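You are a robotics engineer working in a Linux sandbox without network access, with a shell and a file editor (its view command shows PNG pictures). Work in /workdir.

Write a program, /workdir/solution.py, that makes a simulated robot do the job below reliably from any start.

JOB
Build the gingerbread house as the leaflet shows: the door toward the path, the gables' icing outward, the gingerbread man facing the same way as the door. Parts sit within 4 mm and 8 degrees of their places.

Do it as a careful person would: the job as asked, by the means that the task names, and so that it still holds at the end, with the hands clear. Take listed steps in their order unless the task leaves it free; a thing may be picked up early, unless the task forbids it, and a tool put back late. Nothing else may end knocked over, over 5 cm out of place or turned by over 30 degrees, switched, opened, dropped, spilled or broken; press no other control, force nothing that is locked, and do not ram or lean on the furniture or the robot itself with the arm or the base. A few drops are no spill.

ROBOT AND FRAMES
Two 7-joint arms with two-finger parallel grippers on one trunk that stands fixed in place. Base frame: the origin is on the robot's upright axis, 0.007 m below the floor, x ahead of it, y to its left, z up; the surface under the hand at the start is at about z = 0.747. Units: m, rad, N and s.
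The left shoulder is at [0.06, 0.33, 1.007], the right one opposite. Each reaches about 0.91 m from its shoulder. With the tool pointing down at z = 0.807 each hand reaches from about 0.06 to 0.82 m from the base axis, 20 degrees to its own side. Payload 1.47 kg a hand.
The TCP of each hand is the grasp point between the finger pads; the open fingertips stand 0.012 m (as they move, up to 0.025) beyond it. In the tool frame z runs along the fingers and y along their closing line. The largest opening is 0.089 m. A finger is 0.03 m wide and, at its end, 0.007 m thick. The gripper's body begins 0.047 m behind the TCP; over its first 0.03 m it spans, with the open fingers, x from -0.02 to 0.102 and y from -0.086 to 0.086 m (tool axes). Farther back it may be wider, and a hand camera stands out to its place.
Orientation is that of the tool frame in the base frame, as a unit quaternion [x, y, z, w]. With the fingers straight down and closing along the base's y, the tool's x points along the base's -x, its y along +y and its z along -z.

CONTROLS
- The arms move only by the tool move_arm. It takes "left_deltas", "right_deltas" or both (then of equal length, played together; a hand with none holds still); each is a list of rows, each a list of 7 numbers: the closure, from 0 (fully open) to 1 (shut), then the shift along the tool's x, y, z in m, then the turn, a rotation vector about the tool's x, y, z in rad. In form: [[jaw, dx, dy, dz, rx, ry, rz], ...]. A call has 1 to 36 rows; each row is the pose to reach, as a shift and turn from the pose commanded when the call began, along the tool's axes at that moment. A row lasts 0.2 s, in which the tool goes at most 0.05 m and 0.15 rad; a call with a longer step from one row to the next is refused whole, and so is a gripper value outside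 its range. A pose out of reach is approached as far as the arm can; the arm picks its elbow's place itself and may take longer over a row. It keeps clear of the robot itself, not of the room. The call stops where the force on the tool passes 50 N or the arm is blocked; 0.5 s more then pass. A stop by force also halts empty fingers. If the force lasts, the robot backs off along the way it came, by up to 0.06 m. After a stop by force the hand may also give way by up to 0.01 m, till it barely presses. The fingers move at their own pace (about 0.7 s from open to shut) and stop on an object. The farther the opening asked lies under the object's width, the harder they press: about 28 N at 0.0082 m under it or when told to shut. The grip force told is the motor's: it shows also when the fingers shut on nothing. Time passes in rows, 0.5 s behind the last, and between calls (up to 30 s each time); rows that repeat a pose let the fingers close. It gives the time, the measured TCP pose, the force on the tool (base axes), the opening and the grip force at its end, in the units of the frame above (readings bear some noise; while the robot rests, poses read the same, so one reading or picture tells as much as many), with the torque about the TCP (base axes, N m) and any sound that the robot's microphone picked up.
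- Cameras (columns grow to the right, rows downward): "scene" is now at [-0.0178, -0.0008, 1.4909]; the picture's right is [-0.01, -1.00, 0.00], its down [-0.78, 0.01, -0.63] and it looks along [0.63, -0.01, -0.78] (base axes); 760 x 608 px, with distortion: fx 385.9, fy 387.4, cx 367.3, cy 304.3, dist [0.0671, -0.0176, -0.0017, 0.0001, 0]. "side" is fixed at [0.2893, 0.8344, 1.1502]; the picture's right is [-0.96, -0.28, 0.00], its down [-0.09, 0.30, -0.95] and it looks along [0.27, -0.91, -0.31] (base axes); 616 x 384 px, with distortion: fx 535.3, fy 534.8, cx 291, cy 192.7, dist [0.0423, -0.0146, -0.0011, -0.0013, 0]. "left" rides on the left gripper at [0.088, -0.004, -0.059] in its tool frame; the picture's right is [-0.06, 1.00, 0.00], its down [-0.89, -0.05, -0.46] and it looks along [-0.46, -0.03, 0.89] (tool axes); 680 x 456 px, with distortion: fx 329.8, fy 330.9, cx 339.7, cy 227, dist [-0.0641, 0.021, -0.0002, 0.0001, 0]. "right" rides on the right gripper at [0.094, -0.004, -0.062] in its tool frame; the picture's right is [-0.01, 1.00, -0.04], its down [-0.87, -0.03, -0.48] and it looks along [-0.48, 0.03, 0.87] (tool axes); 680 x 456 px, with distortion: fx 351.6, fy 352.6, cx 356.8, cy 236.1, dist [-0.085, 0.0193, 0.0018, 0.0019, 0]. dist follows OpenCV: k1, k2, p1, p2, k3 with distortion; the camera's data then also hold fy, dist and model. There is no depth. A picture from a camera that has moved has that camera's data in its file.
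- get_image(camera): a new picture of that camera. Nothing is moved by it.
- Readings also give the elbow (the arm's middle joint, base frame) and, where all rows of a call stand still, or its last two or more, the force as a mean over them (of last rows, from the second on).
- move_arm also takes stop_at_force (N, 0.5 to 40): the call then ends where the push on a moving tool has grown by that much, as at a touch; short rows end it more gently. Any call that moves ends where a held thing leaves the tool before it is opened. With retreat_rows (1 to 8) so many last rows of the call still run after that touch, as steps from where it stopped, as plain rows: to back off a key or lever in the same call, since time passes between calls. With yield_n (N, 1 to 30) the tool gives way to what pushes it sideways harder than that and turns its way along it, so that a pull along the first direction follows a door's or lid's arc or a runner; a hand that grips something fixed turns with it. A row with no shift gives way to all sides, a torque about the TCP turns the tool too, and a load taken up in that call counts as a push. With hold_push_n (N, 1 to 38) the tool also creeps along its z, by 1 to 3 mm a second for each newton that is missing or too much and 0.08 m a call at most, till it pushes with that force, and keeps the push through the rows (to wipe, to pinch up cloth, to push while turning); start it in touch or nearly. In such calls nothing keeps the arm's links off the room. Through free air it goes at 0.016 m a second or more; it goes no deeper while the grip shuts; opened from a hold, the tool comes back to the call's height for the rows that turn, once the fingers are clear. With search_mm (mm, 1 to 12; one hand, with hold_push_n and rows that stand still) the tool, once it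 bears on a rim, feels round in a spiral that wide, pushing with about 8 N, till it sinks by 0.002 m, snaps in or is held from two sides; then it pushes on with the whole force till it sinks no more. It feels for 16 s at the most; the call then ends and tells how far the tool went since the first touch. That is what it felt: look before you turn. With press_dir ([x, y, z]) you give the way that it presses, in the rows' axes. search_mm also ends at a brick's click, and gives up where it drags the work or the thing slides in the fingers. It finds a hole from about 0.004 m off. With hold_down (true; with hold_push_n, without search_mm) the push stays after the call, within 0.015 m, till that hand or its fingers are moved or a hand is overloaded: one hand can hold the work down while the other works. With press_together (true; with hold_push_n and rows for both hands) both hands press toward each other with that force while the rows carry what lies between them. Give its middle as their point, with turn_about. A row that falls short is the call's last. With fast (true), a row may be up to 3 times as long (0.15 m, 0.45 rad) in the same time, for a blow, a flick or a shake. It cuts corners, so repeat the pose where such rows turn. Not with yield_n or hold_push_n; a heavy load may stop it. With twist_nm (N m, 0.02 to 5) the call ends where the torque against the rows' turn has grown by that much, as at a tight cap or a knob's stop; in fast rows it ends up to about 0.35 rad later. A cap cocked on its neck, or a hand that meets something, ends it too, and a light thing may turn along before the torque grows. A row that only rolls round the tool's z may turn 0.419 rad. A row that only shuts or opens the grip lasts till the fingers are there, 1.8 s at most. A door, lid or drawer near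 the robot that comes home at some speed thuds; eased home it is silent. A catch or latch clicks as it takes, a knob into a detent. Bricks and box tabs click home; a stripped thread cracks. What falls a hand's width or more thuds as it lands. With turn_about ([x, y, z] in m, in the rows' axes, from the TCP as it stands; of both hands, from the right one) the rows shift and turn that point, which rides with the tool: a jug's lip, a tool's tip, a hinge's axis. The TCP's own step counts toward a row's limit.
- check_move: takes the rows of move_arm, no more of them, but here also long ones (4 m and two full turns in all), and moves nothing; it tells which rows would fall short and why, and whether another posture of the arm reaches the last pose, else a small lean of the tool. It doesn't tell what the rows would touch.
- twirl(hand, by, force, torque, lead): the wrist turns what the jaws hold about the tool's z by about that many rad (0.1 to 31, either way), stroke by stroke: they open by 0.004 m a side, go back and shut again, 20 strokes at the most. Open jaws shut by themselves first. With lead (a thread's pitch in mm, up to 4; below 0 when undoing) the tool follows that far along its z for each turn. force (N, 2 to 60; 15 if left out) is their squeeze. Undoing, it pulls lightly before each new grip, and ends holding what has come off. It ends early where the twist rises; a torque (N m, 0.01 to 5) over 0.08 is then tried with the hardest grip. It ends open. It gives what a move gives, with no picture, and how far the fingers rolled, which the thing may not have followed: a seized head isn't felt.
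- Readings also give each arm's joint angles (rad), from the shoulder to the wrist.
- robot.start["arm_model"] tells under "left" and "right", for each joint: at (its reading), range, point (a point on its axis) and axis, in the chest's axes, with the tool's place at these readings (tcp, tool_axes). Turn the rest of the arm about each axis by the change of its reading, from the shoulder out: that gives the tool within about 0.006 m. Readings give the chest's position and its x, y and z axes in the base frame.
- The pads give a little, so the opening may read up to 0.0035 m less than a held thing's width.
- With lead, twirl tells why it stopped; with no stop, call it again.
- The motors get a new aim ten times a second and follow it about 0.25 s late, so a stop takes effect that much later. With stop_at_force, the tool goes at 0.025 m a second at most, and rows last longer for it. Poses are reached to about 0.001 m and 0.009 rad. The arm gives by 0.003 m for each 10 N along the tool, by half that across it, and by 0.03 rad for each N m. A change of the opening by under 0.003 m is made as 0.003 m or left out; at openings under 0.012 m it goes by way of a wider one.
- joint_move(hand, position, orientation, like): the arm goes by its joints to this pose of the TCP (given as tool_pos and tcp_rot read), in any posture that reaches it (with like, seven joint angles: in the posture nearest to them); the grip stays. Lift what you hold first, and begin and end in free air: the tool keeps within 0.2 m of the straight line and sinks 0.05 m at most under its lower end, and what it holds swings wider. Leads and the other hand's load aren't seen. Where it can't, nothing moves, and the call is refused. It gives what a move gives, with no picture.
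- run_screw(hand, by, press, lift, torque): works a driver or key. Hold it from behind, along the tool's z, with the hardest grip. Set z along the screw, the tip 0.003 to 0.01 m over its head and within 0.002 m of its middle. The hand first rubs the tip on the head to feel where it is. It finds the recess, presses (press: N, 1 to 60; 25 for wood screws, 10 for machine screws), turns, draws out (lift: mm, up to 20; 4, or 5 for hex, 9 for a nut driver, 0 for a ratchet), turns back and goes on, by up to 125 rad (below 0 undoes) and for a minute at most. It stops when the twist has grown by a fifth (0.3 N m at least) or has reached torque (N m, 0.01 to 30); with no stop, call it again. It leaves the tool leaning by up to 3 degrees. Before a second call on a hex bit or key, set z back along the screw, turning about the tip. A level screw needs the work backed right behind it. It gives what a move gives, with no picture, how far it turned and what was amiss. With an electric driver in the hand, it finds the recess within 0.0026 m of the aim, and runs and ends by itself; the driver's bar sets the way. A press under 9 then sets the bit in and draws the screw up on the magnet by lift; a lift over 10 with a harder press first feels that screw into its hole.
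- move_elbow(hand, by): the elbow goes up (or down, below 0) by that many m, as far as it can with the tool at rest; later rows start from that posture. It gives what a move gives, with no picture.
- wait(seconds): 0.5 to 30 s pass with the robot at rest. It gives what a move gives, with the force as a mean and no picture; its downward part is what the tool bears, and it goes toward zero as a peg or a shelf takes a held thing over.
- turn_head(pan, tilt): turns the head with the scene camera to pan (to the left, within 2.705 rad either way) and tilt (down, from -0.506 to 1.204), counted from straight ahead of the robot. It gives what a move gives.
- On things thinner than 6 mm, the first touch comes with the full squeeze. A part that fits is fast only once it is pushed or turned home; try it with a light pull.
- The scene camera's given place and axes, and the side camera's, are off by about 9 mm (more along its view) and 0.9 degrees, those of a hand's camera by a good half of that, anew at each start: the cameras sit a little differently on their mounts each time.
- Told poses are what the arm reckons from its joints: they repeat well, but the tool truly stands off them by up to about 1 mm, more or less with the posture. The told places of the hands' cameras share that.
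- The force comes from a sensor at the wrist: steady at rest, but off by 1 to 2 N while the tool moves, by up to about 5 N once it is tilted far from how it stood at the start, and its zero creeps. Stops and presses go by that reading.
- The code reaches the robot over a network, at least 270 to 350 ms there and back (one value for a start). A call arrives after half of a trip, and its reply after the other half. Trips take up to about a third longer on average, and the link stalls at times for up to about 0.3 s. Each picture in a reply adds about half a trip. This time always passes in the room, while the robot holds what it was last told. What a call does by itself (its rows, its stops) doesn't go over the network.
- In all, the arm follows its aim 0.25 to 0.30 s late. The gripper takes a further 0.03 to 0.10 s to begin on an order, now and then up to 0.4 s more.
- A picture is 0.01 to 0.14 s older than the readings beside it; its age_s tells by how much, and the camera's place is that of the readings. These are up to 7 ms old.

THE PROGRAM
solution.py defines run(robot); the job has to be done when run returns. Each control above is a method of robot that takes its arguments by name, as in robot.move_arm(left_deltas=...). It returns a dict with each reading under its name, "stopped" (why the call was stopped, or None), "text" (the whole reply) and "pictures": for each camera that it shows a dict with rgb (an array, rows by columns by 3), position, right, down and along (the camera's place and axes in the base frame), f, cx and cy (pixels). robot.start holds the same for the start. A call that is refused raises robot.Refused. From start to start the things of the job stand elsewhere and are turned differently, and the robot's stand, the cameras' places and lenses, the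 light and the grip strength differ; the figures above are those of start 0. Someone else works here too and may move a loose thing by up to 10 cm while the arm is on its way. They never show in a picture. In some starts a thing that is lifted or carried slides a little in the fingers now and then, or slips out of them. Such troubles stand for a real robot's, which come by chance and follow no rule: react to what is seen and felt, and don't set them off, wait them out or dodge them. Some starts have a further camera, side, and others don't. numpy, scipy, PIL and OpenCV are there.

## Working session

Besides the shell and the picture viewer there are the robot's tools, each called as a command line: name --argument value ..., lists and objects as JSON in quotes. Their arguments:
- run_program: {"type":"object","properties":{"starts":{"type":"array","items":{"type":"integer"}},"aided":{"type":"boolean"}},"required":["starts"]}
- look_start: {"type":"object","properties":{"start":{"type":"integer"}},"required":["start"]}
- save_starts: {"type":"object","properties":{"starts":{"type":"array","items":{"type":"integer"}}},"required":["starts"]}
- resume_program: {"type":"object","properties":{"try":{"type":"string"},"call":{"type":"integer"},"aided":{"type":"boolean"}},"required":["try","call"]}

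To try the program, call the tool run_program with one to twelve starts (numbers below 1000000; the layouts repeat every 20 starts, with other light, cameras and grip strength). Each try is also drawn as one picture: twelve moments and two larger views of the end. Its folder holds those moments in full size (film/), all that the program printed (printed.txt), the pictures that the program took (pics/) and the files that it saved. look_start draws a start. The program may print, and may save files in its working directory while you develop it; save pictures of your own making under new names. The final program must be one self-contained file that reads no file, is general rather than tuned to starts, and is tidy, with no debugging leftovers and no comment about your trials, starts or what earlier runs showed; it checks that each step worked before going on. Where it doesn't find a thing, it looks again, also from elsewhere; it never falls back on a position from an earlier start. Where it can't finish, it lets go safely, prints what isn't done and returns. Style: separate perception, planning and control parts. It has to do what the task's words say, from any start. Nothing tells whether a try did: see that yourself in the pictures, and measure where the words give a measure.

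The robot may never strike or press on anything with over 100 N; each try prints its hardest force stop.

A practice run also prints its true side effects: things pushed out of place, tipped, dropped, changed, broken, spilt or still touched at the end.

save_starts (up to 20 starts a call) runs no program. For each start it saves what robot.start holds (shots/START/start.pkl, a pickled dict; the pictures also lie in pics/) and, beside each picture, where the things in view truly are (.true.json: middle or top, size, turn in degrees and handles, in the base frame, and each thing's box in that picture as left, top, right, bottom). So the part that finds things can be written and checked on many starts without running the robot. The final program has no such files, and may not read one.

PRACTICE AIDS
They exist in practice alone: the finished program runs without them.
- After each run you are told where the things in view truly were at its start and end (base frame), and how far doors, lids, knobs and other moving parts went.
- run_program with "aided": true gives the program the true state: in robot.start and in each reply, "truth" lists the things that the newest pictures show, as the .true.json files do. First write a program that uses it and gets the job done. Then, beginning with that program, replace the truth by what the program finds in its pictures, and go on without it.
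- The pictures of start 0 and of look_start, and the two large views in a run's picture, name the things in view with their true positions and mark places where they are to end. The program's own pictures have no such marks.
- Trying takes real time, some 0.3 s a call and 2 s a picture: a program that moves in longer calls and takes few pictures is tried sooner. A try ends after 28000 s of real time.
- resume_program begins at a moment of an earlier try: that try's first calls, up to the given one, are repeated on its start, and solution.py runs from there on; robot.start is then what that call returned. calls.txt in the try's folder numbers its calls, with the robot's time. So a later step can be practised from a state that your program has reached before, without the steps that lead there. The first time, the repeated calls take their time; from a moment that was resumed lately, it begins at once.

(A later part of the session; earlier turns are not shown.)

```bash
cd /workdir && sed -n 331,600p src/20_perception.py
```

```text
        right, down, along = view.pose[:3, :3].T.astype(np.float32)
        u = right - along * ((columns - view.lens[0, 2]) / view.lens[0, 0]).astype(np.float32)[..., None]
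        v = down - along * ((rows - view.lens[1, 2]) / view.lens[1, 1]).astype(np.float32)[..., None]
        form = [(cosine * (u[..., i] * u[..., j] - v[..., i] * v[..., j])
                 + sine * (u[..., i] * v[..., j] + v[..., i] * u[..., j])) * (1 + (i != j)) / excess
                / (dot(u, u) + dot(v, v)) * 2 for i, j in zip(*self.PAIRS)]
        shares = colour_shares(cv2.blur(view.rgb, (3, 3)).astype(np.float32), view.camera.white)
        layers = np.dstack([*form, shares, np.ones_like(energy)]).astype(np.float32)
        if view.hand:
            for side in (-1, 1):
                finger = view.hand.points[side * view.hand.shape.skin[:, 1] > 0]
                outline = cv2.convexHull(np.clip(view.project(finger), -5000, 5000).astype(np.int32))
                layers[cv2.fillConvexPoly(np.zeros(energy.shape, np.uint8), outline, 1) > 0] = 0
        return layers

    def scores(self, shape, attitude):
        """How well the shape fits at each place, when turned and raised by the attitude."""
        centre = self.low + self.cell * self.size * (0.5, 0.5, 0)
        rays = unit(np.array([view.pose[:3, 3] for view in self.views]) - centre) @ attitude[:3, :3]
        weights = edge_weights(shape, rays[:, None]).sum(0)
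        edges = shape.edges[drawn(weights, 90)]
        directions = edges[:, 1] @ attitude[:3, :3].T
        terms = [(edges[:, 0], slice(0, 6), directions[:, self.PAIRS[0]] * directions[:, self.PAIRS[1]] / len(edges))]
        for colour, patch in shape.paint.items():
            points = patch[drawn(np.maximum(patch[:, 1] @ rays.T, 0).sum(1) + 1e-6, 16), 0]
            layer = 6 + COLOURS.index(colour)
            terms.append((points, slice(layer, layer + 1), np.full((16, 1), 0.25 / 16 / len(shape.paint))))
        count = len(self.places)
        total = np.zeros(count, np.float32)
        for points, layers, factors in terms:
            cells = np.rint((carried(attitude, points) - self.low * UP) / self.cell).astype(int)
            for (i, j, k), factor in zip(cells.tolist(), factors.astype(np.float32)):
                offset = i * self.size[1] + j
                first, last = max(0, -offset), min(count, count - offset)
                if 0 <= k < self.size[2] and first < last:
                    total[first:last] += factor.dot(self.values[k, layers, first + offset:last + offset])
        return total

    def candidates(self, shape, attitudes, count):
        """The best distinct poses of the shape among the attitudes."""
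        peaks = []
        for attitude in attitudes:
            scores = self.scores(shape, attitude)
            grid = scores.reshape(self.size[:2])
            index = np.flatnonzero(grid == cv2.dilate(grid, np.ones((5, 5), np.uint8)))
            peaks += [Thing(shape, shift(*self.places[k]) @ attitude, scores[k])
                      for k in index[np.argsort(-scores[index])[:6]]]
        kept = []
        for peak in sorted(peaks, key=lambda thing: -thing.score)[:40 * count]:
            if len(kept) < count and all(apart(peak, other) > 2.8 * self.cell for other in kept):
                kept.append(peak)
        return kept


def drawn(weights, count):
    """Indices spread evenly over the weights."""
    return np.searchsorted(np.cumsum(weights), (np.arange(count) + 0.5) / count * weights.sum())


def apart(a, b):
    """About how far two placings of a shape are apart, not counting turns that keep its form."""
    changes = inverse(a.pose) @ b.pose @ np.array(a.shape.twins) - IDENTITY
    return length(a.shape.corners @ changes[:, :3, :3].transpose(0, 2, 1) + changes[:, None, :3, 3]).max(1).min()


def resting(shape, down):
    """The shape's pose when it rests with that side down and its middle over the origin."""
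    tipped = pose(Rotation.align_vectors([-UP], [down])[0].as_matrix())
    middle = carried(tipped, shape.middle)
    return shift(-middle[0], -middle[1], -carried(tipped, shape.skin)[:, 2].min()) @ tipped


def attitudes(shape, downs, levels, cell):
    """The shape with those sides down on those levels, at all headings that look different."""
    for down in downs:
        rest = resting(shape, down)
        step = np.degrees(1.8 * cell / length(carried(rest, shape.skin)[:, :2]).max())
        span = 360 / sum(length(change[:3, :3] @ down - down) < 1e-3 for change in shape.twins)
        for yaw, level in itertools.product(np.linspace(0, span, int(span / step) + 2)[:-1], levels):
            yield shift(z=level) @ turn("z", yaw) @ rest


def undersides(shape, least, most, spacing):
    """Sides that may point down: those it rests on, or those tipped by least to most degrees from these."""
    rests = unit(np.array(shape.stands + shape.lies, float))
    count = int(4 * np.pi / np.radians(spacing) ** 2)
    heights, angles = 1 - (2 * np.arange(count) + 1) / count, np.arange(count) * np.pi * (3 - np.sqrt(5))
    sphere = np.c_[np.sqrt(1 - heights ** 2)[:, None] * np.c_[np.cos(angles), np.sin(angles)], heights]
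    changes = np.array(shape.twins)[:, :3, :3]
    kept = []
    for down in np.concatenate([rests, sphere]):
        twins = changes @ down
        tipped = np.degrees(np.arccos(np.clip((twins @ rests.T).max(), -1, 1)))
        if least <= tipped <= most and all((twins @ other).max() < np.cos(np.radians(0.7 * spacing)) for other in kept):
            kept.append(down)
    return kept


def clash(a, b):
    """Whether two things would have to share their room."""
    return max(a.holds(b.points, -0.001).mean(), b.holds(a.points, -0.001).mean()) > 0.12


def possible(thing, scene):
    """Whether the thing could rest so: on something, not in it, and not a mere picture on the leaflet."""
    points, leaflet = thing.points, scene.fixture(LEAFLET)
    height = (points[:, 2] - scene.ground(points)).min()
    borne = height < 0.004 or any(other.holds(points, -0.004).any() for other in scene.things())
    printed = leaflet is not None and leaflet.holds(points, -0.03).mean() > 0.6
    return height > -0.005 and borne and not printed and not any(clash(thing, other) for other in scene.parts)


# The stages of a search: the cell's size, and how far a part is tipped from a side it rests on (None: upright).
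STAGES = ((0.0025, None), (0.0025, (0, 1)), (0.0035, (5, 22)), (0.004, (22, 90)))


def find_parts(scene, views, corners, cell, tipped):
    """Adds those of the missing parts to the scene that the views show between the corners (x, y)."""
    missing, found = scene.missing(), []
    wanted = [shape.form for shape in missing]
    volume = Volume(views, np.r_[corners.min(0), scene.table], np.r_[corners.max(0), scene.table + 0.135], cell,
                    scene.things())
    guesses = []
    for shape in dict.fromkeys(wanted):
        downs = undersides(shape, *tipped, np.clip(np.degrees(2.5 * cell / shape.radius), 8, 14)) if tipped else [-UP]
        guesses += volume.candidates(shape, attitudes(shape, downs, (scene.table, scene.table + BOARD), cell), 16)
    guesses = [fitted(guess, views, scene.things(), reaches=(8, 5, 3)) for guess in guesses]
    guesses = sorted((guess for guess in guesses if guess.score > 0.6 * LIKELY and possible(guess, scene)),
                     key=score_of, reverse=True)
    guesses += [polished(guess, views, scene.things()) for guess in guesses[:3]]
    while True:
        fuller = replace(scene, parts=scene.parts + found)
        guesses = [guess for guess in guesses
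                   if guess.shape in wanted and guess.score > 0.6 * LIKELY and possible(guess, fuller)]
        for guess in guesses:
            guess.score = support(guess, views, fuller.things())
        best = max(guesses, key=score_of, default=None)
        if best is None or best.score < LIKELY:
            break
        found.append(best)
        wanted.remove(best.shape)
    found = [fitted(thing, views, fuller.things(without=[thing]), reaches=(3, 2)) for thing in found]
    scene.parts += decorated(found, missing, views, scene.things())


def find_fixture(shape, views, corners, table, known):
    """The base, a board or the leaflet, if the views show it between the corners (x, y)."""
    cell = 0.008 if shape is LEAFLET else 0.005
    top = table + shape.skin[:, 2].max() + 0.015
    volume = Volume(views, np.r_[corners.min(0), table - 0.005], np.r_[corners.max(0), top], cell, known)
    guesses = volume.candidates(shape, attitudes(shape, [-UP], [table], cell), 16)
    guesses += [Thing(shape, guess.pose @ turn("z", 180)) for guess in guesses]
    if shape is LEAFLET:  # it faces the robot, and its print has frames that look like its edges
        guesses = [Thing(shape, guess.pose @ shift(y=y)) for guess in guesses for y in (0, -0.025)
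                   if dot(guess.pose[:3, 1], guess.middle) > 0]
    belief = freedom((0.02, 0.02, 0.003), (0.1, 0.1, 10))
    best = max((fitted(guess, views, known, belief) for guess in guesses), key=score_of)
    return best if best.score > 0.7 * LIKELY else None


def decorations(thing, shape, views, others):
    """The ways in which a thing may be that shape, the likeliest first, with the evidence as their scores."""
    ways = [Thing(shape, thing.pose @ change) for change in shape.alike]
    for way in ways:
        way.score = icing_evidence(way, views, others)
    return sorted(ways, key=lambda way: -way.score)


def decorated(things, wanted, views, known):
    """The things as the wanted parts that their icing shows them to be."""
    def likeliest(thing, shape):
        return decorations(thing, shape, views, [other for other in known + things if other is not thing])[0]

    parts = []
    for form in dict.fromkeys(thing.shape for thing in things):
        alike = [thing for thing in things if thing.shape is form]
        namings = set(itertools.permutations([shape for shape in wanted if shape.form is form], len(alike)))
        parts += max((list(map(likeliest, alike, names)) for names in namings),
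                     key=lambda named: sum(map(score_of, named)))
    return parts


def mistaken(thing, views, others):
    """Whether the icing in the views speaks plainly for another gable, or for the part being the other way round."""
    shapes = {shape for shape, _ in STEPS if shape.form is thing.shape.form}
    best = max(decorations(thing, shape, views, others)[0].score for shape in shapes)
    return best > icing_evidence(thing, views, others) + 0.1 * len(thing.shape.icing)


def calibrated(rough, views):
    """The base, found from a rough pose while the cameras are corrected, or None."""
    for yaw, x, y in [(0, 0, 0), (180, 0, 0), *((0, *0.02 * heading(side)[:2]) for side in range(0, 360, 60))]:
        for view in views:
            view.camera.correction = IDENTITY
        base = Thing(BASE, shift(x, y) @ rough.pose @ turn("z", yaw))
        calibrate(base, views)
        if edge_support(base, views) > 0.45:
            return base
    return None


def refitted_fixture(fixture, views, others, table):
    """The base or a board, which should be within 2 cm of where it was, but may have been moved by 10 cm."""
    def levelled(rough):
        start = shift(z=table - rough.points[:, 2].min()) @ rough.pose
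        guesses = [Thing(rough.shape, start @ turn("z", yaw) @ shift(y=y)) for yaw in (0, 180) for y in (0, -0.02, 0.02)]
        return max((fitted(guess, views, others, LEVEL, (24, 16, 10, 6, 3)) for guess in guesses), key=score_of)

    found = [fitted(fixture, views, others, STANDING, (8, 5, 3, 2))]
    if found[-1].score < PLAIN:
        found.append(levelled(fixture))
    if found[-1].score < 1.2 * LIKELY:
        moved = find_fixture(fixture.shape, views, rectangle(0.3, 0.3, *fixture.middle[:2]), table, ())
        found += [levelled(moved)] if moved else []
    best = max(found, key=score_of)
    return best if best.score > found[0].score + 0.03 else found[0]


def visible_share(thing, views, others):
    """How much of the thing's edges the views should show; about 0.4 for each free view."""
    return sum(shown_edges(thing, view, others)[1].sum() for view in views) / len(thing.shape.form.edges)


def refitted(thing, views, others):
    """A part that should be about where it was. One view, or a glimpse, tells too little to look farther off."""
    if len(views) == 1:
        return fitted(thing, views, others, freedom((0.001, 0.001, 0.0002), (0.7, 0.7, 1.5)), (7, 4, 2))
    found = fitted(thing, views, others, freedom(0.001, (0.7, 0.7, 1.5)), (4, 3, 2))
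    return polished(found, views, others) if visible_share(thing, views, others) > 0.45 else found


def anchor(view, base, others):
    """Shifts a view's camera so that it agrees on the base."""
    found = fitted(base, [view], others, freedom(0.001, (0.02, 0.02, 0.3)), (4, 3, 2))
    view.told = base.pose @ inverse(found.pose) @ view.told


def fitted_in_hand(thing, tool, views, others):
    """The held part, which may have slid or turned between the pads."""
    def slid(drops, asides, angles, reaches):
        down = -tool[2, :3] * (1, 0, 1)
        slides = (pose(position=drop * down + aside * np.cross(down, (0, 1, 0))) @ turn("y", angle)
                  for drop, aside, angle in itertools.product(drops, asides, angles))
        belief = freedom((0.003, 0.0005, 0.003), (0.5, 4, 2), tool[:3, :3])
        return max((fitted(Thing(best.shape, tool @ slide @ inverse(tool) @ best.pose), views, others, belief, reaches)
                    for slide in slides), key=score_of)

    best = fitted(thing, views, others, freedom(0.0005, (0.5, 0.5, 1), tool[:3, :3]), (4, 3, 2))
    while len(views) > 1 or not thing.shape.slim:
        other = slid(np.arange(-1, 5) * 0.004, (-0.004, 0, 0.004), (-5, 0, 5), (7, 4, 2))
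        if other.score < LIKELY:
            farther = slid(np.arange(4) * 0.008, (-0.008, 0, 0.008), range(-48, 49, 8), (12, 7, 4, 2))
            other = farther if farther.score > other.score + 0.2 else other
        if other.score < best.score + 0.06:
            break
        best = other
    return best
```

```bash
cd /workdir && cat src/30_paths.py src/35_grips.py
```

```text
# ======================================================================================
# Planning
# ======================================================================================

SHOULDERS = {"left": np.array([0.06, 0.33, 1.007]), "right": np.array([0.06, -0.33, 1.007])}
UPPER_ARM, FOREARM, WRIST_OFFSET, TOOL_LENGTH = 0.2977, 0.3512, 0.076, 0.2468
HAND_DOWN = turn("y", 180)
IMPOSSIBLE = 1e3


def wrist_frame(side, positions, axes):
    """The two directions that the tool's roll is counted from, and the wrist as seen from the shoulder."""
    flange = positions - TOOL_LENGTH * axes - SHOULDERS[side]
    out = unit(flange - dot(flange, axes)[..., None] * axes)
    return out, np.cross(axes, out), flange - WRIST_OFFSET * out


def roll_of(side, poses):
    out, across, _ = wrist_frame(side, poses[..., :3, 3], poses[..., :3, 2])
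    return np.arctan2(dot(poses[..., :3, 0], across), dot(poses[..., :3, 0], out))


def strain(side, poses):
    """How awkward tool poses are for an arm; IMPOSSIBLE or more where it cannot take them."""
    axes = poses[..., :3, 2]
    wrist = wrist_frame(side, poses[..., :3, 3], axes)[2]
    reach, roll = length(wrist), np.abs(roll_of(side, poses))
    corner = np.arccos(np.clip((FOREARM ** 2 + reach ** 2 - UPPER_ARM ** 2) / (2 * FOREARM * reach), -1, 1))
    pitch = corner + 0.22 - np.arcsin(wrist[..., 2] / reach)
    forearm = unit(wrist * (1, 1, 0)) * np.cos(pitch)[..., None] - UP * np.sin(pitch)[..., None]
    bend = np.arccos(np.clip(dot(forearm, axes), -1, 1))
    raised = dot(axes, unit(wrist * (1, 1, 0))) * np.sin(pitch) + axes[..., 2] * np.cos(pitch)
    across = -np.sign(SHOULDERS[side][1]) * (poses[..., 1, 3] - 0.15 * axes[..., 1])
    cost = (40 * np.maximum(0, reach - 0.59) + 30 * np.maximum(0, 0.25 - reach) + 3 * np.maximum(0, roll - 2.3)
            + 6 * np.maximum(0, 0.45 - bend) + 3 * np.maximum(0, bend - 1.9) + 2 * (1 + axes[..., 2])
            + 4 * np.maximum(0, across - 0.05) + 6 * np.maximum(0, raised + 0.1))
    return cost + IMPOSSIBLE * ((reach > 0.638) | (reach < 0.17) | (roll > 2.85) | (axes[..., 2] > 0.15))


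@cache
def gripper_points(opening, spacing=0.02):
    points = []
    for low, high in gripper_boxes(opening):
        counts = np.ceil((high - low) / spacing).astype(int) + 1
        cells = np.array(list(itertools.product(*map(range, counts))))
        outer = ((cells == 0) | (cells == counts - 1)).any(1)
        points.append(low + cells[outer] / (counts - 1) * (high - low))
    return np.concatenate(points)


def thinned(points, spacing):
    """About one of the points for each cell, the outermost where there is a choice."""
    points = points[np.argsort(-length(points - points.mean(0)))]
    return points[np.unique(np.floor(points / spacing), axis=0, return_index=True)[1]]


class Relief:
    """The heights of all that stands on the table, widened by a margin."""
    CELL, CORNER, SIZE = 0.004, np.array([-0.1, -1.0]), (330, 500)

    def __init__(self, scene, margin):
        heights = np.full(self.SIZE, scene.table + scene.unseen, np.float32)
        points = scene.points()
        np.maximum.at(heights, self.cells(points), points[:, 2])
        size = 2 * int(round(margin / self.CELL)) + 1
        self.heights = cv2.dilate(heights, cv2.getStructuringElement(cv2.MORPH_ELLIPSE, (size, size)))

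    def cells(self, points):
        index = np.clip(((points[..., :2] - self.CORNER) / self.CELL).astype(int), 0, np.array(self.SIZE) - 1)
        return index[..., 0], index[..., 1]

    def clearance(self, poses, points):
        """How far the points, carried by each of the poses, stay above it."""
        placed = points @ np.swapaxes(poses[..., :3, :3], -1, -2) + poses[..., None, :3, 3]
        return (placed[..., 2] - self.heights[self.cells(placed)]).min(-1)


def blended(side, start, end, positions, progress):
    """Tool poses at the positions, turning from start to end in a way that the wrist can follow."""
    axes = unit(start[:3, 2] + progress[:, None] * (end[:3, 2] - start[:3, 2]))
    rolls = roll_of(side, start) + progress * (roll_of(side, end) - roll_of(side, start))
    out, across, _ = wrist_frame(side, positions, axes)
    sideways = out * np.cos(rolls)[:, None] + across * np.sin(rolls)[:, None]
    poses = np.tile(IDENTITY, (len(positions), 1, 1))
    poses[:, :3] = np.stack([sideways, np.cross(axes, sideways), axes, positions], -1)
    return poses


def in_steps(poses, step, turning=7.0):
    """The path through the poses, cut into rows of at most that length and turn."""
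    poses = np.array(poses)
    sizes = [max(length(b[:3, 3] - a[:3, 3]) / step, angle_between(a, b) / turning) + 1e-6
             for a, b in zip(poses, poses[1:])]
    along = np.r_[0, np.cumsum(sizes)]
    bends = dot(*(unit(np.diff(poses[:, :3, 3], axis=0))[part] for part in (slice(1, None), slice(-1))))
    corners = [0, *along[1:-1][(bends < 0.85) & (np.minimum(sizes[1:], sizes[:-1]) > 0.01)], along[-1]]
    rows = []
    for first, last in zip(corners, corners[1:]):
        for mark in np.linspace(first, last, int(np.ceil(last - first)) + 1)[1:]:
            k = min(np.searchsorted(along, mark), len(sizes))
            a, b, share = poses[k - 1], poses[k], (mark - along[k - 1]) / sizes[k - 1]
            swing = Rotation.from_matrix(a[:3, :3].T @ b[:3, :3]).as_rotvec()
            rows.append(pose(a[:3, :3] @ Rotation.from_rotvec(share * swing).as_matrix(),
                             a[:3, 3] + share * (b[:3, 3] - a[:3, 3])))
    return rows


def routes(side, scene, start, end, opening, load=None):
    """Paths between two tool poses, the best first; load is the held part's points in the tool frame.

    The hand follows the relief. A part is brittle, so it goes round things rather than over them,
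    with room under it in case it slides down in the fingers.
    """
    bodies = [(gripper_points(opening), Relief(scene, 0.012), 0.02 if load is None else 0.012)]
    if load is not None:
        bodies.append((thinned(load, 0.008), Relief(scene, 0.009), 0.026))
    a, b = start[:3, 3], end[:3, 3]
    share = np.linspace(0, 1, 61)
    ways = [((a + b) / 2, (0, 1))]
    if length(a - b) > 0.05:
        spread = np.arange(-0.2, 0.21, 0.05) if load is not None else (-0.2, -0.1, 0, 0.1)
        turns = ((0, 1), (0.45, 1), (0, 0.55), (0.35, 0.65)) if angle_between(start, end) > 25 else ((0, 1),)
        ways += [((a + b) / 2 + (x, y, 0), span) for x in spread for y in spread for span in turns]
    found = []
    for via, (first, last) in ways:
        positions = np.stack([np.interp(share, (0, 0.5, 1), column) for column in zip(a, via, b)], 1)
        poses = blended(side, start, end, positions, np.clip((share - first) / (last - first), 0, 1))
        lack = np.max([margin - relief.clearance(poses, points) for points, relief, margin in bodies], 0)
        heights = positions[:, 2] + (np.maximum(lack, 0) if load is None else lack)
        heights[[0, -1]] = np.maximum(heights[[0, -1]], (a[2], b[2]))
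        swing = length(np.diff(poses[:, :3, 0], axis=0))
        steps = length(np.diff(positions[:, :2], axis=0)) + 0.07 * swing
        along = np.r_[0, np.cumsum(steps)]
        poses[:, 2, 3] = (heights[None] - 1.2 * np.abs(along[:, None] - along[None])).max(1)
        poses = np.concatenate([start[None], poses, end[None]])
        steps = length(np.diff(poses[:, :3, 3], axis=0)) + np.r_[0, 0.07 * swing, 0]
        fall = 0.0
        if load is not None:
            fall = (poses[1:, 2, :3] @ bodies[1][0].T).min(1) + poses[1:, 2, 3] - scene.table
        awkward = strain(side, poses[1:-1])
        found.append(((steps * (1 + fall / 0.02)).sum() + 0.2 * awkward.max(), len(found), poses))
        if load is None and len(found) == 1 and awkward.max() < 2.5 and lack.max() < 0.06:
            yield found.pop()[2]
    for cost, _, poses in sorted(found, key=lambda route: route[:2]):
        if cost < 0.2 * IMPOSSIBLE:
            yield poses


def viewpoints(side, scene, now, mount, opening, target, slant, azimuth, distance, roll=None):
    """Tool poses, the best first, that show the target from about that side, clear of the fingers."""
    def direction(tilt, around):
        return heading(around) * np.sin(np.radians(tilt)) + UP * np.cos(np.radians(tilt))

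    wanted = direction(slant, azimuth)
    sides = [wanted] + [direction(tilt, around) for tilt in (8, 20, 32, 44) for around in range(0, 360, 20)]
    cameras = []
    for away in sides:
        right = unit(np.cross((1, 0, 0), away))
        camera = pose(np.array([right, np.cross(-away, right), -away]).T, target + distance * away)
        cameras += [camera @ turn("z", spin) @ turn("x", -6) for spin in range(0, 360, 20)]
    cameras = np.array(cameras)
    poses = cameras @ inverse(mount)
    astray = np.arccos(np.clip(unit(cameras[:, :3, 3] - target) @ wanted, -1, 1))
    twist = np.abs(roll_of(side, poses) - (roll_of(side, now) if roll is None else roll))
    costs = 6 * astray + (0.25 if roll is None else 2) * twist + strain(side, poses)
    relief, points = Relief(scene, 0.02), gripper_points(opening)
    for k in np.argsort(costs):
        if costs[k] < IMPOSSIBLE and relief.clearance(poses[k], points) > 0.025:
            yield poses[k]


def parking(side):
    outward = np.sign(SHOULDERS[side][1])
    return shift(0.30, 0.50 * outward, 1.07) @ turn("z", 110 * outward) @ HAND_DOWN



HOVER = 0.055  # how far the tool stands back from a grip, before and after it
LIFT = 0.017  # enough to leave a rack, groove or cup
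REGRIP = 5.0


@dataclass(eq=False)
class Grip:
    """The tool's pose in the part's frame, the width between the pads, and the opening that frees it."""
    tool: np.ndarray
    width: float
    opening: float
    penalty: float


@dataclass(eq=False)
class Move:
    """A part is taken where it is and comes down along the entry; all are poses of the part."""
    part: Thing
    side: str
    grip: Grip
    origin: np.ndarray
    entry: list
    final: bool
    cost: float

    @property
    def tools(self):
        return [where @ self.grip.tool for where in (self.origin, self.entry[-1])]

    def resembles(self, other):
        return self.side == other.side and all(angle_between(a, b) < 20 and length((a - b)[:3, 3]) < 0.1
                                               for a, b in zip(self.tools, other.tools))


def gaps(points, tool, opening):
    """How far the fingers, and the gripper's body, stay from the points."""
    boxes = gripper_boxes(opening)
    local = carried(inverse(tool), points)
    local = local[((local > boxes.min((0, 1)) - 0.012) & (local < boxes.max((0, 1)) + 0.012)).all(1)]
    outside = np.maximum(np.maximum(boxes[:, :1] - local, local - boxes[:, 1:]), 0)
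    distances = np.sqrt(dot(outside, outside).min(1, initial=1.0))
    return distances[:-3].min(), distances[-3:].min()


def floor_gaps(tool, opening, level):
    """How far the fingers, and the gripper's body, stay above the level."""
    heights = (gripper_boxes(opening) * tool[2, :3]).min(1).sum(1) + tool[2, 3] - level
    return heights[:-3].min(), heights[-3:].min()


def crowding(finger, body):
    if finger < 0.001 or body < 0.004:
        return IMPOSSIBLE
    return 1.5 * ramp(finger, 0.004, 0.001) + 2 * ramp(body, 0.012, 0.004)


def crowding_along(tools, grip, points, table):
    """The cost of the tightest of the tool poses; at the last one the fingers also open and draw back."""
    states = [(tools[-1], grip.opening), (tools[-1] @ shift(z=-HOVER), grip.opening),
              *((tool, grip.width) for tool in tools)]
    cost = max(crowding(*floor_gaps(tool, opening, table)) for tool, opening in states)
    for tool, opening in states:
        cost = cost if cost >= IMPOSSIBLE else max(cost, crowding(*gaps(points, tool, opening)))
    return cost


@cache
def grips(shape):
    found, cell = [], 0.001
    for pinch in shape.pinches:
        patch = np.insert(filling(pinch.outline, cell), 1, 0, axis=1)
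        opening = pinch.width + 2 * pinch.play
        for angle, offset in itertools.product(pinch.angles, pinch.offsets):
            frame = pose(position=patch.mean(0)) @ turn("y", angle) @ shift(x=offset)
            local = carried(inverse(frame), patch)
            local = local[np.abs(local[:, 0]) < 0.015]
            local = local[np.argsort(local[:, 2])]
            for rank, area in enumerate(pinch.areas):
                covered = local[:round(area / cell ** 2)]
                if len(covered) < round(area / cell ** 2):
                    continue
                tool = pinch.frame @ frame @ shift(z=covered[-1, 2] + cell / 2 - fingertip(pinch.width))
                penalty = pinch.penalty + 0.5 * rank + 25 * abs(covered[:, 0].mean() + offset) + 5 * abs(offset)
                found += [Grip(way, pinch.width, opening, penalty) for way in (tool, tool @ turn("z", 180))
                          if min(gaps(shape.skin, way, opening)) > 0.002
                          and min(gaps(shape.skin, way, pinch.width + 0.003)) > 0.0004]
    return found


def strains(side, tools):
    return np.maximum(strain(side, tools), strain(side, tools @ shift(z=-HOVER)))


def holding_costs(scene, part, way):
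    """For each arm: the cost of each grip along a way that ends where the part rests, turned in each same way."""
    options = grips(part.shape)
    tools = np.array(way)[:, None, None] @ np.array(part.shape.same)[:, None] @ np.array([g.tool for g in options])
    awkward = {side: np.maximum(strain(side, tools).max(0), strains(side, tools[-1])) for side in SHOULDERS}
    points, middle = scene.points(without=[part]), carried(way[-1], part.shape.middle)
    distances = length(points - middle)
    points = np.concatenate([points[distances < 0.09], thinned(points[distances < 0.38], 0.008)])
    crowded = np.full(tools.shape[1:3], IMPOSSIBLE)
    for same, k in np.argwhere(np.minimum(*awkward.values()) < IMPOSSIBLE):
        crowded[same, k] = crowding_along(tools[:, same, k], options[k], points, scene.table)
    return {side: awkward[side] + crowded for side in SHOULDERS}


def free_spots(scene, near, count=14):
    """Free level places among the fixtures, where there is sure to be table, and well off the house."""
    hull = cv2.convexHull(np.concatenate([thing.points[:, :2] for thing in scene.fixtures]).astype(np.float32))
    grid = np.array([(x, y, 0) for x in np.arange(0.25, 0.8, 0.015) for y in np.arange(-0.6, 0.6, 0.015)
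                     if cv2.pointPolygonTest(hull, (x, y), True) > 0.03])
    grid = grid[(np.abs(carried(inverse(scene.fixture(BASE).pose), grid)[:, :2]) > (0.17, 0.13)).any(1)]
    grid[:, 2] = scene.ground(grid)
    rooms = np.zeros(len(grid))
    for margin in (0.03, 0.04, 0.05, 0.065, 0.08):
        relief = Relief(scene, margin)
        level = scene.ground(grid[:, None] + np.insert(arc(margin - 0.01), 2, 0, axis=1)).min(1) > grid[:, 2] - 0.002
        rooms[level & (relief.heights[relief.cells(grid)] < grid[:, 2] + 0.002)] = margin
    spots = []
    for k in np.argsort(0.1 * length(grid - near) - rooms):
        if rooms[k] and len(spots) < count and all(length(grid[k] - spot) > 0.06 for spot in spots):
            spots.append(grid[k])
    return spots


def resting_costs(scene, part):
    """Poses in which the part can be set down for a while, and for each arm the cost of each grip in each."""
    shape, options = part.shape, grips(part.shape)
    rest = replace(scene, parts=[other for other in scene.parts if other is not part])
    spots, yaws = free_spots(rest, part.middle), [turn("z", yaw) for yaw in range(0, 360, 20)]
    around, under = Relief(rest, 0.02), Relief(rest, 0.004)
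    places, costs = [], {side: [] for side in SHOULDERS}
    for down in shape.stands:
        tipped = resting(shape, down)
        skin = carried(tipped, shape.skin)
        poses = np.array([pose(position=spot) @ yaw for spot in spots for yaw in yaws]).reshape(-1, 4, 4)
        feet = skin[skin[:, 2] < 0.001] @ poses[:, :3, :3].transpose(0, 2, 1) + poses[:, None, :3, 3]
        poses = poses[(around.clearance(poses, thinned(skin, 0.008)) > -0.002)
                      & (np.abs(scene.ground(feet) - feet[..., 2]).max(1) < 0.002)] @ tipped
        crowded = np.full((len(poses), len(options)), IMPOSSIBLE)
        for k, grip in enumerate(options):
            cost = crowding(*floor_gaps(tipped @ grip.tool, grip.width, 0.0))
            if cost < IMPOSSIBLE:
                clear = under.clearance(poses @ grip.tool, gripper_points(grip.opening)) > 0.0005
                crowded[clear, k] = cost
        free = np.nonzero(crowded < IMPOSSIBLE)
        tools = poses[free[0]] @ np.array([grip.tool for grip in options])[free[1]]
        for side in SHOULDERS:
            costs[side].append(crowded + 3 * length(poses[:, :3, 3] - part.middle)[:, None])
            costs[side][-1][free] += strains(side, tools)
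        places.append(poses)
    return np.concatenate(places), {side: np.concatenate(costs[side]) for side in SHOULDERS}


def lowered(place):
    return [shift(z=LIFT) @ place, place]


def entry_to(shape, base, place):
    """The way in to a place on the base. A wall has little room between the gables: it comes from the side, turned."""
    way, outward = lowered(place), np.sign(place[0, 3])
    if shape is SIDE_WALL:
        way = [shift(x=0.055 * outward) @ way[0] @ turn("z", 25), way[0] @ turn("z", 25), *way]
    if shape in (MAN, TREE):
        way = [shift(0.014 * outward, -0.022) @ way[0], *way]
    return [base.pose @ step for step in way]


def adapted(shape, place, base, house):
    """Gables go to the outer side of their grooves, a wall midway between them, and a roof panel over their lips."""
    if shape is ROOF_PANEL:
        return place @ shift(x=-0.0022)
    if shape in GABLES:
        return place @ shift(y=-0.0005)
    if shape is SIDE_WALL:
        middle = np.mean([carried(inverse(base.pose), part.middle)[1] for part in house[:len(GABLES)]])
        return shift(y=middle - RIDGE_Y) @ place
    return place


def trial_path(side, start, tools):
    """A plain path through the tool poses, to ask the arm about."""
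    share, path = np.linspace(0, 1, 9), [start]
    for tool in tools:
        above = shift(z=0.04) @ tool @ shift(z=-HOVER)
        path += [*blended(side, path[-1], above, np.linspace(path[-1][:3, 3], above[:3, 3], 9), share), tool, above]
    return path[1:]


def in_the_way(scene, part, entry, settled):
    """The parts, other than the settled ones, that this one would meet when lifted or along the entry."""
    ways = [lowered(part.pose), entry] if entry else [lowered(part.pose)]
    points = np.concatenate([carried(step, part.shape.skin) for way in ways for step in in_steps(way[::-1], 0.003)])
    return [other for other in scene.parts
            if other is not part and other not in settled and other.holds(points, 0.002).sum() > 3]


def moves(scene, part, entry):
    """Moves that bring the part nearer to the end of the entry, or without one to a free place; the best first."""
    shape, options = part.shape, grips(part.shape)
    penalties = np.array([grip.penalty for grip in options])
    taking = holding_costs(scene, part, lowered(part.pose))

    def move(side, k, way, final, cost):
        return Move(part, side, options[k], part.pose @ shape.same[taking[side][:, k].argmin()], way, final, cost)

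    found, onward = [], {}
    for side, giving in holding_costs(scene, part, entry).items() if entry else ():
        onward[side] = giving.min(0)
        totals = taking[side].min(0) + penalties + onward[side]
        found += [move(side, k, [step @ shape.same[giving[:, k].argmin()] for step in entry], True, totals[k])
                  for k in np.flatnonzero(totals < IMPOSSIBLE)]
    found.sort(key=cost_of)
    while found and found[0].cost < REGRIP + 1:
        yield found.pop(0)

    places, costs = resting_costs(scene, part)
    worth = REGRIP * (places[:, 2, 2] < 0.9)
    for _ in range(4 * bool(entry and len(places))):
        worth = REGRIP + np.min([(costs[side] + penalties + onward[side]).min(1) for side in SHOULDERS], 0)
        onward = {side: np.minimum(onward[side], (costs[side] + worth[:, None]).min(0)) for side in SHOULDERS}
    for side in SHOULDERS if len(places) else ():
        totals = taking[side].min(0) + penalties + costs[side] + worth[:, None]
        found += [move(side, k, lowered(places[place]), False, totals[place, k])
                  for place, k in enumerate(totals.argmin(1)) if totals[place, k] < IMPOSSIBLE]
    yield from sorted(found, key=cost_of)


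def cost_of(move):
    return move.cost


def next_moves(scene, step):
    """Moves toward filling the step's place, the best first. What is in the way is set aside before."""
    (shape, place), base, house = STEPS[step], scene.fixture(BASE), scene.house()
    entry = entry_to(shape, base, adapted(shape, place, base, house))
    parts = [part for part in scene.parts if part.shape is shape and part not in house]
    for _ in scene.parts:
        hindrances = [in_the_way(scene, part, entry, house[:step]) for part in parts]
        if not all(hindrances):
            parts = [part for part, others in zip(parts, hindrances) if not others]
            break
        parts, entry = min(hindrances, key=len), None
    return heapq.merge(*(moves(scene, part, entry) for part in parts), key=cost_of)


def ways_to_set_down(scene, part, side, grip):
    """Entries to free places for a part that is held by the grip, the best first."""
    places, costs = resting_costs(scene, part)
    costs = costs[side][:, grips(part.shape).index(grip)] + REGRIP * (places[:, 2, 2] < 0.9)
    return [lowered(places[k]) for k in np.argsort(costs) if costs[k] < IMPOSSIBLE]
```

```bash
cd /workdir && cat src/40_control.py src/50_survey.py
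```

```text
# ======================================================================================
# Control
# ======================================================================================

SQUEEZE = 0.0055  # an opening so far under a part's width holds it without breaking it
MOST_ROWS = 36
PARKED_JOINTS = (-0.6, -0.5, 0.0, 2.2, 0.0, 1.4, -1.8)


class Trouble(Exception):
    """A step did not go as planned."""


class Arm:
    """One arm. Rows count from the commanded pose, which is tracked as aim; pose is the measured one."""

    def __init__(self, robot, side):
        self.robot, self.side = robot, side
        self.read(robot.start)
        self.aim = self.pose
        self.opening = FULL_OPENING
        self.holding = False

    def read(self, reply):
        rotation = Rotation.from_quat(reply[f"{self.side}_tcp_rot"]).as_matrix()
        self.pose = pose(rotation, reply[f"{self.side}_tool_pos"])
        self.width = reply[f"{self.side}_width"]
        self.squeeze = reply[f"{self.side}_gripper_force"]
        self.twist = abs(reply[f"{self.side}_joint angles"][2])

    def deltas(self, poses):
        jaw = np.clip(1 - self.opening / FULL_OPENING, 0, 1)
        steps = inverse(self.aim) @ np.array(poses)
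        turns = Rotation.from_matrix(steps[:, :3, :3]).as_rotvec()
        for before, this in zip(turns, turns[1:]):  # count on past half a turn
            this[:] = min(this, this - 2 * np.pi * unit(this), key=lambda option: length(option - before))
        return {f"{self.side}_deltas": np.c_[np.full(len(steps), jaw), steps[:, :3, 3], turns].tolist()}

    def can_follow(self, poses):
        rows = in_steps([self.aim, *poses], 0.05)
        rows = [rows[k] for k in np.unique(np.linspace(0, len(rows) - 1, MOST_ROWS).round().astype(int))]
        try:
            return "fall short" not in self.robot.check_move(**self.deltas(rows))["text"]
        except self.robot.Refused:
            return False

    def follow(self, poses, step=0.04, touch=None):
        """Moves through the poses and settles. With touch (N) it stops at such a push, and tells whether it did."""
        rows = in_steps([self.aim, *poses], step)
        rows += rows[-1:] * 2
        while rows:
            call = list(itertools.takewhile(lambda row: angle_between(row, self.aim) < 170, rows[:MOST_ROWS]))
            if self.send(call, touch):
                return True
            rows = rows[len(call):]
        return False

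    def send(self, rows, touch=None):
        try:
            reply = self.robot.move_arm(**self.deltas(rows), **({"stop_at_force": touch} if touch else {}))
        except self.robot.Refused as refusal:
            raise Trouble(f"a move was refused: {refusal}") from None
        self.read(reply)
        stopped, travel = reply["stopped"] or "", (rows[-1] - self.aim)[:3, 3]
        touched, error = "as much as was asked" in stopped, difference(self.pose, rows[-1], rows[-1][:3, 3])
        arrived = not stopped and "out of reach" not in reply["text"] and length(error[:3]) < 0.008
        if arrived:  # the joints stick a little, so one reading moves the aim only part of the way
            gains = np.repeat([min(0.3 + 5 * length(travel), 0.8), 0.2], 3)
            self.aim = about(rows[-1][:3, 3], screw(gains * error)) @ rows[-1]
        elif touched and angle_between(self.aim, rows[-1]) < 2:
            self.aim = pose(position=unit(travel) * dot((self.pose - self.aim)[:3, 3], unit(travel))) @ self.aim
        else:
            self.aim = self.pose
        if self.holding and ("left the tool" in stopped or self.squeeze < 2.5):
            self.holding = False
            raise Trouble("the part slipped out of the fingers")
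        if not (arrived or touched):
            raise Trouble(f"the {self.side} arm was held up")
        return touched

    def work_upward(self, height):
        """Rises bit by bit, as far as joints at their ends allow each time."""
        for _ in range(20):
            if self.aim[2, 3] < height - 0.02:
                with suppress(Trouble):
                    self.follow([shift(z=0.04) @ self.aim])

    def untwist(self):
        """Goes to its parking place by the joints, which undoes the twist that the upper arm gathers over time."""
        target = parking(self.side)
        try:
            self.read(self.robot.joint_move(hand=self.side, position=target[:3, 3].tolist(), like=list(PARKED_JOINTS),
                                            orientation=Rotation.from_matrix(target[:3, :3]).as_quat().tolist()))
        except self.robot.Refused as refusal:
            raise Trouble(f"a move was refused: {refusal}") from None
        self.aim = self.pose

    @property
    def parked(self):
        return length((self.pose - parking(self.side))[:3, 3]) < 0.02

    def unwind(self):
        """Turns the wrist away from the end of its range."""
        model = self.robot.start["arm_model"][self.side]
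        wound = model["at"][6] * np.sign(np.dot(model["axis"][6], model["tool_axes"][2]))
        self.follow([self.aim @ turn("z", np.degrees(np.clip(wound, -1.8, 1.8) - wound))])

    def open(self, opening):
        self.holding = False
        if abs(opening - self.opening) > 0.001:
            self.opening = opening
            self.send([self.aim] * 2)

    def close_on(self, width):
        """Grips, and tells whether something of that width is between the pads."""
        self.open(width - SQUEEZE)
        self.holding = self.squeeze > 4 and abs(self.width - width) < 0.004
        return self.holding


class Arms:
    """Both arms: one works while the other is parked."""

    def __init__(self, robot, scene):
        self.scene = scene
        self.both = {side: Arm(robot, side) for side in SHOULDERS}

    def take_turn(self, side):
        arm = self.both[side]
        self.park(self.other(side))
        if arm.twist > 1.2 and not arm.holding:
            self.park(arm)
        return arm

    def other(self, side):
        return next(arm for arm in self.both.values() if arm.side != side)

    def park(self, arm):
        try:
            if not arm.parked:
                self.go(arm, parking(arm.side))
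        except Trouble:
            arm.work_upward(parking(arm.side)[2, 3])
        if arm.twist > 0.35 or not arm.parked:
            arm.untwist()

    def go(self, arm, target, load=None):
        """Travels clear of all things. A load (points in the tool frame) goes gently; tells whether that touched."""
        for path in itertools.islice(routes(arm.side, self.scene, arm.aim, target, arm.opening, load), 4):
            if arm.can_follow(path[1:]):
                return arm.follow(path[1:]) if load is None else arm.follow(path[1:], 0.012, touch=3.5)
        raise Trouble(f"the {arm.side} arm found no way")


# ======================================================================================
# The job
# ======================================================================================

WORK_AREA = rectangle(0.5, 0.7, 0.65)
# Viewpoints round the base, as the wrist's roll, the slant, the side and the distance.
CALIBRATION_VIEWS = ((2.2, 35, -20, 0.30), (1.1, 12, -90, 0.26), (0, 12, 180, 0.32), (0, 35, 0, 0.30),
                     (-1.1, 38, 70, 0.27), (-2.2, 8, 0, 0.30))
# Viewpoints over a stretch of table, as the place along it, the slant and the side.
SCAN_VIEWS = ((-0.09, 30, -90), (-0.06, 10, 0), (-0.09, 35, 70), (0, 28, 180), (0.08, 35, -90), (0.06, 5, 0),
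              (0.08, 35, 90), (0, 30, 0))
ROUND_VIEWS = ((0, 52, 0), (0, 12, 45), (0, 52, 90), (0, 30, 135), (0, 52, 180), (0, 12, 225), (0, 52, 270),
               (0, 30, 315))


class Surveyor:
    """Takes pictures and keeps the scene up to date."""

    def __init__(self, robot, scene, arms):
        self.robot, self.scene, self.arms = robot, scene, arms
        self.cameras = {name: Camera() for name in ("scene", *SHOULDERS)}
        self.mounts = {side: inverse(arm.pose) @ camera_pose(robot.start["pictures"][side])
                       for side, arm in arms.both.items()}

    def picture(self, arm):
        picture = self.robot.get_image(camera=arm.side)["pictures"][arm.side]
        arm.pose = camera_pose(picture) @ inverse(self.mounts[arm.side])
        return View(picture, self.cameras[arm.side], Thing(gripper(round(arm.width, 3), False), arm.pose))

    def head_picture(self, pan, tilt):
        self.robot.turn_head(pan=pan, tilt=tilt)
        return View(self.robot.get_image(camera="scene")["pictures"]["scene"], self.cameras["scene"])

    def face(self, arm, target, slant, azimuth, distance, roll=None):
        """Points a hand's camera at the target from about that side, and tells whether it could."""
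        options = viewpoints(arm.side, self.scene, arm.aim, self.mounts[arm.side], arm.opening, target, slant,
                             azimuth, distance, roll)
        for tool in itertools.islice(options, 6):
            with suppress(Trouble):
                self.arms.go(arm, tool)
                return True
        return False

    def look(self, arm, *viewpoint):
        """A list with the view from there, or an empty one."""
        return [self.picture(arm)] if self.face(arm, *viewpoint) else []

    def find_fixtures(self):
        """Finds the base, the boards and the leaflet, and corrects the hands' cameras on the base."""
        scene = self.scene
        for pan, tilt in ((0, 0.9), (0.35, 0.8), (-0.35, 0.8), (0, 1.1), (0, 0.65)):
            view, scene.fixtures = self.head_picture(pan, tilt), []
            for shape in (BASE, RACK_BOARD, ROOF_BOARD, LEAFLET):
                scene.fixtures += filter(None, [find_fixture(shape, [view], WORK_AREA, scene.table, scene.fixtures)])
            if scene.fixture(BASE) and self.calibrate():
                return
        raise Trouble("the house base was not found")

    def calibrate(self):
        base, views = self.scene.fixture(BASE), []
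        for side, outward in (("right", -1), ("left", 1)):
            arm, home = self.arms.take_turn(side), bearing(SHOULDERS[side] - base.middle)
            for roll, slant, azimuth, distance in CALIBRATION_VIEWS:
                views += self.look(arm, base.middle, slant, home + outward * azimuth, distance, -outward * roll)
        found = calibrated(base, views)
        if found:
            offset, self.scene.table = (found.middle - base.middle)[:2], found.pose[2, 3] - SLAB
            for thing in self.scene.fixtures:
                thing.pose = shift(*offset, self.scene.table - thing.points[:, 2].min()) @ thing.pose
            base.pose = found.pose
        return bool(found)

    def scan(self, frame, tour):
        """Views of a stretch of table along the frame's y, and its corners. Parts that are gone are struck off."""
        scene, centre = self.scene, frame[:3, 3]
        arm = self.arms.take_turn(min(SHOULDERS, key=lambda side: length(SHOULDERS[side] - centre)))
        views = [view for place, slant, azimuth in tour for view in self.look(
            arm, carried(frame, (0, place, 0.03)), slant, bearing(frame[:3, 0]) + azimuth, 0.27)]
        for fixture in scene.fixtures:
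            if fixture.shape is not LEAFLET and length(fixture.middle - centre) < 0.2:
                self.relocate(fixture, views)
        for part in [part for part in scene.parts if length(part.middle - centre) < 0.2]:
            if self.confirm(part, views) is False:
                scene.parts.remove(part)
        return views, carried(frame, np.insert(rectangle(0.18, 0.23 if tour is SCAN_VIEWS else 0.18), 2, 0, axis=1))[:, :2]

    def search(self, near=None):
        """Finds the missing parts: first near the given point, then on the boards, then all over the table."""
        scene = self.scene
        rounds = [[(board.pose, SCAN_VIEWS) for board in map(scene.fixture, (ROOF_BOARD, RACK_BOARD)) if board]]
        rounds += [[(shift(x, y, scene.table), SCAN_VIEWS)] for y in (0, 0.33, -0.33) for x in (0.62, 0.35)]
        if near is not None:
            rounds.sort(key=lambda frames: min((length((frame[:3, 3] - near)[:2]) for frame, _ in frames), default=0))
            rounds.insert(0, [(pose(scene.fixture(BASE).pose[:3, :3], (*near[:2], scene.table)), ROUND_VIEWS)])
        scene.unseen = 0.11
        for frames in rounds:
            scans = [self.scan(*frame) for frame in frames]
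            for stage, scan in itertools.product(STAGES, scans):
                if scene.missing() and len(scan[0]) > 1:
                    find_parts(scene, *scan, *stage)
            if not scene.missing():
                scene.unseen = 0.0
                return
        raise Trouble("not found: " + ", ".join(shape.name for shape in scene.missing()))

    def call_witness(self, arm, part):
        """Brings the other hand to where it sees a held part's side."""
        other = self.arms.other(arm.side)
        home, normal = bearing(SHOULDERS[other.side] - part.middle), bearing(arm.pose[:3, 1])
        off = (home - normal + 90) % 180 - 90
        self.scene.visitors = [Thing(gripper(round(arm.width, 3), True), arm.pose), part]
        self.face(other, part.middle, 58, home - off + np.clip(off, -45, 45), 0.3)
        self.scene.visitors = []

    def confirm(self, part, views):
        """Whether the part is about where it was thought to be, which corrects that; None if too little shows."""
        others = self.scene.things(without=[part])
        if visible_share(part, views, others) < 0.1:
            return None
        found = refitted(part, views, others)
        confirmed = bool(found.score > DOUBTFUL / (1 + part.false_alarms * (len(views) == 1)))
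        if confirmed:
            part.pose = found.pose
        return confirmed

    def seems_moved(self, part, views):
        before = copy(part)
        moved = self.confirm(part, views) is False or apart(part, before) > 0.0025
        part.pose = before.pose
        return moved

    def confirm_base(self, views, others=()):
        """Whether the base is about where it was thought to be, which corrects that."""
        scene = self.scene
        base = scene.fixture(BASE)
        found = fitted(base, views, [*scene.things(without=[base]), *others], STANDING, (8, 5, 3, 2))
        if found.score > DOUBTFUL:
            scene.move(base, found.pose)
        return found.score > DOUBTFUL

    def relocate(self, fixture, views):
        found = refitted_fixture(fixture, views, self.scene.things(without=[fixture]), self.scene.table)
        if found.score > DOUBTFUL:
            self.scene.move(fixture, found.pose)
```

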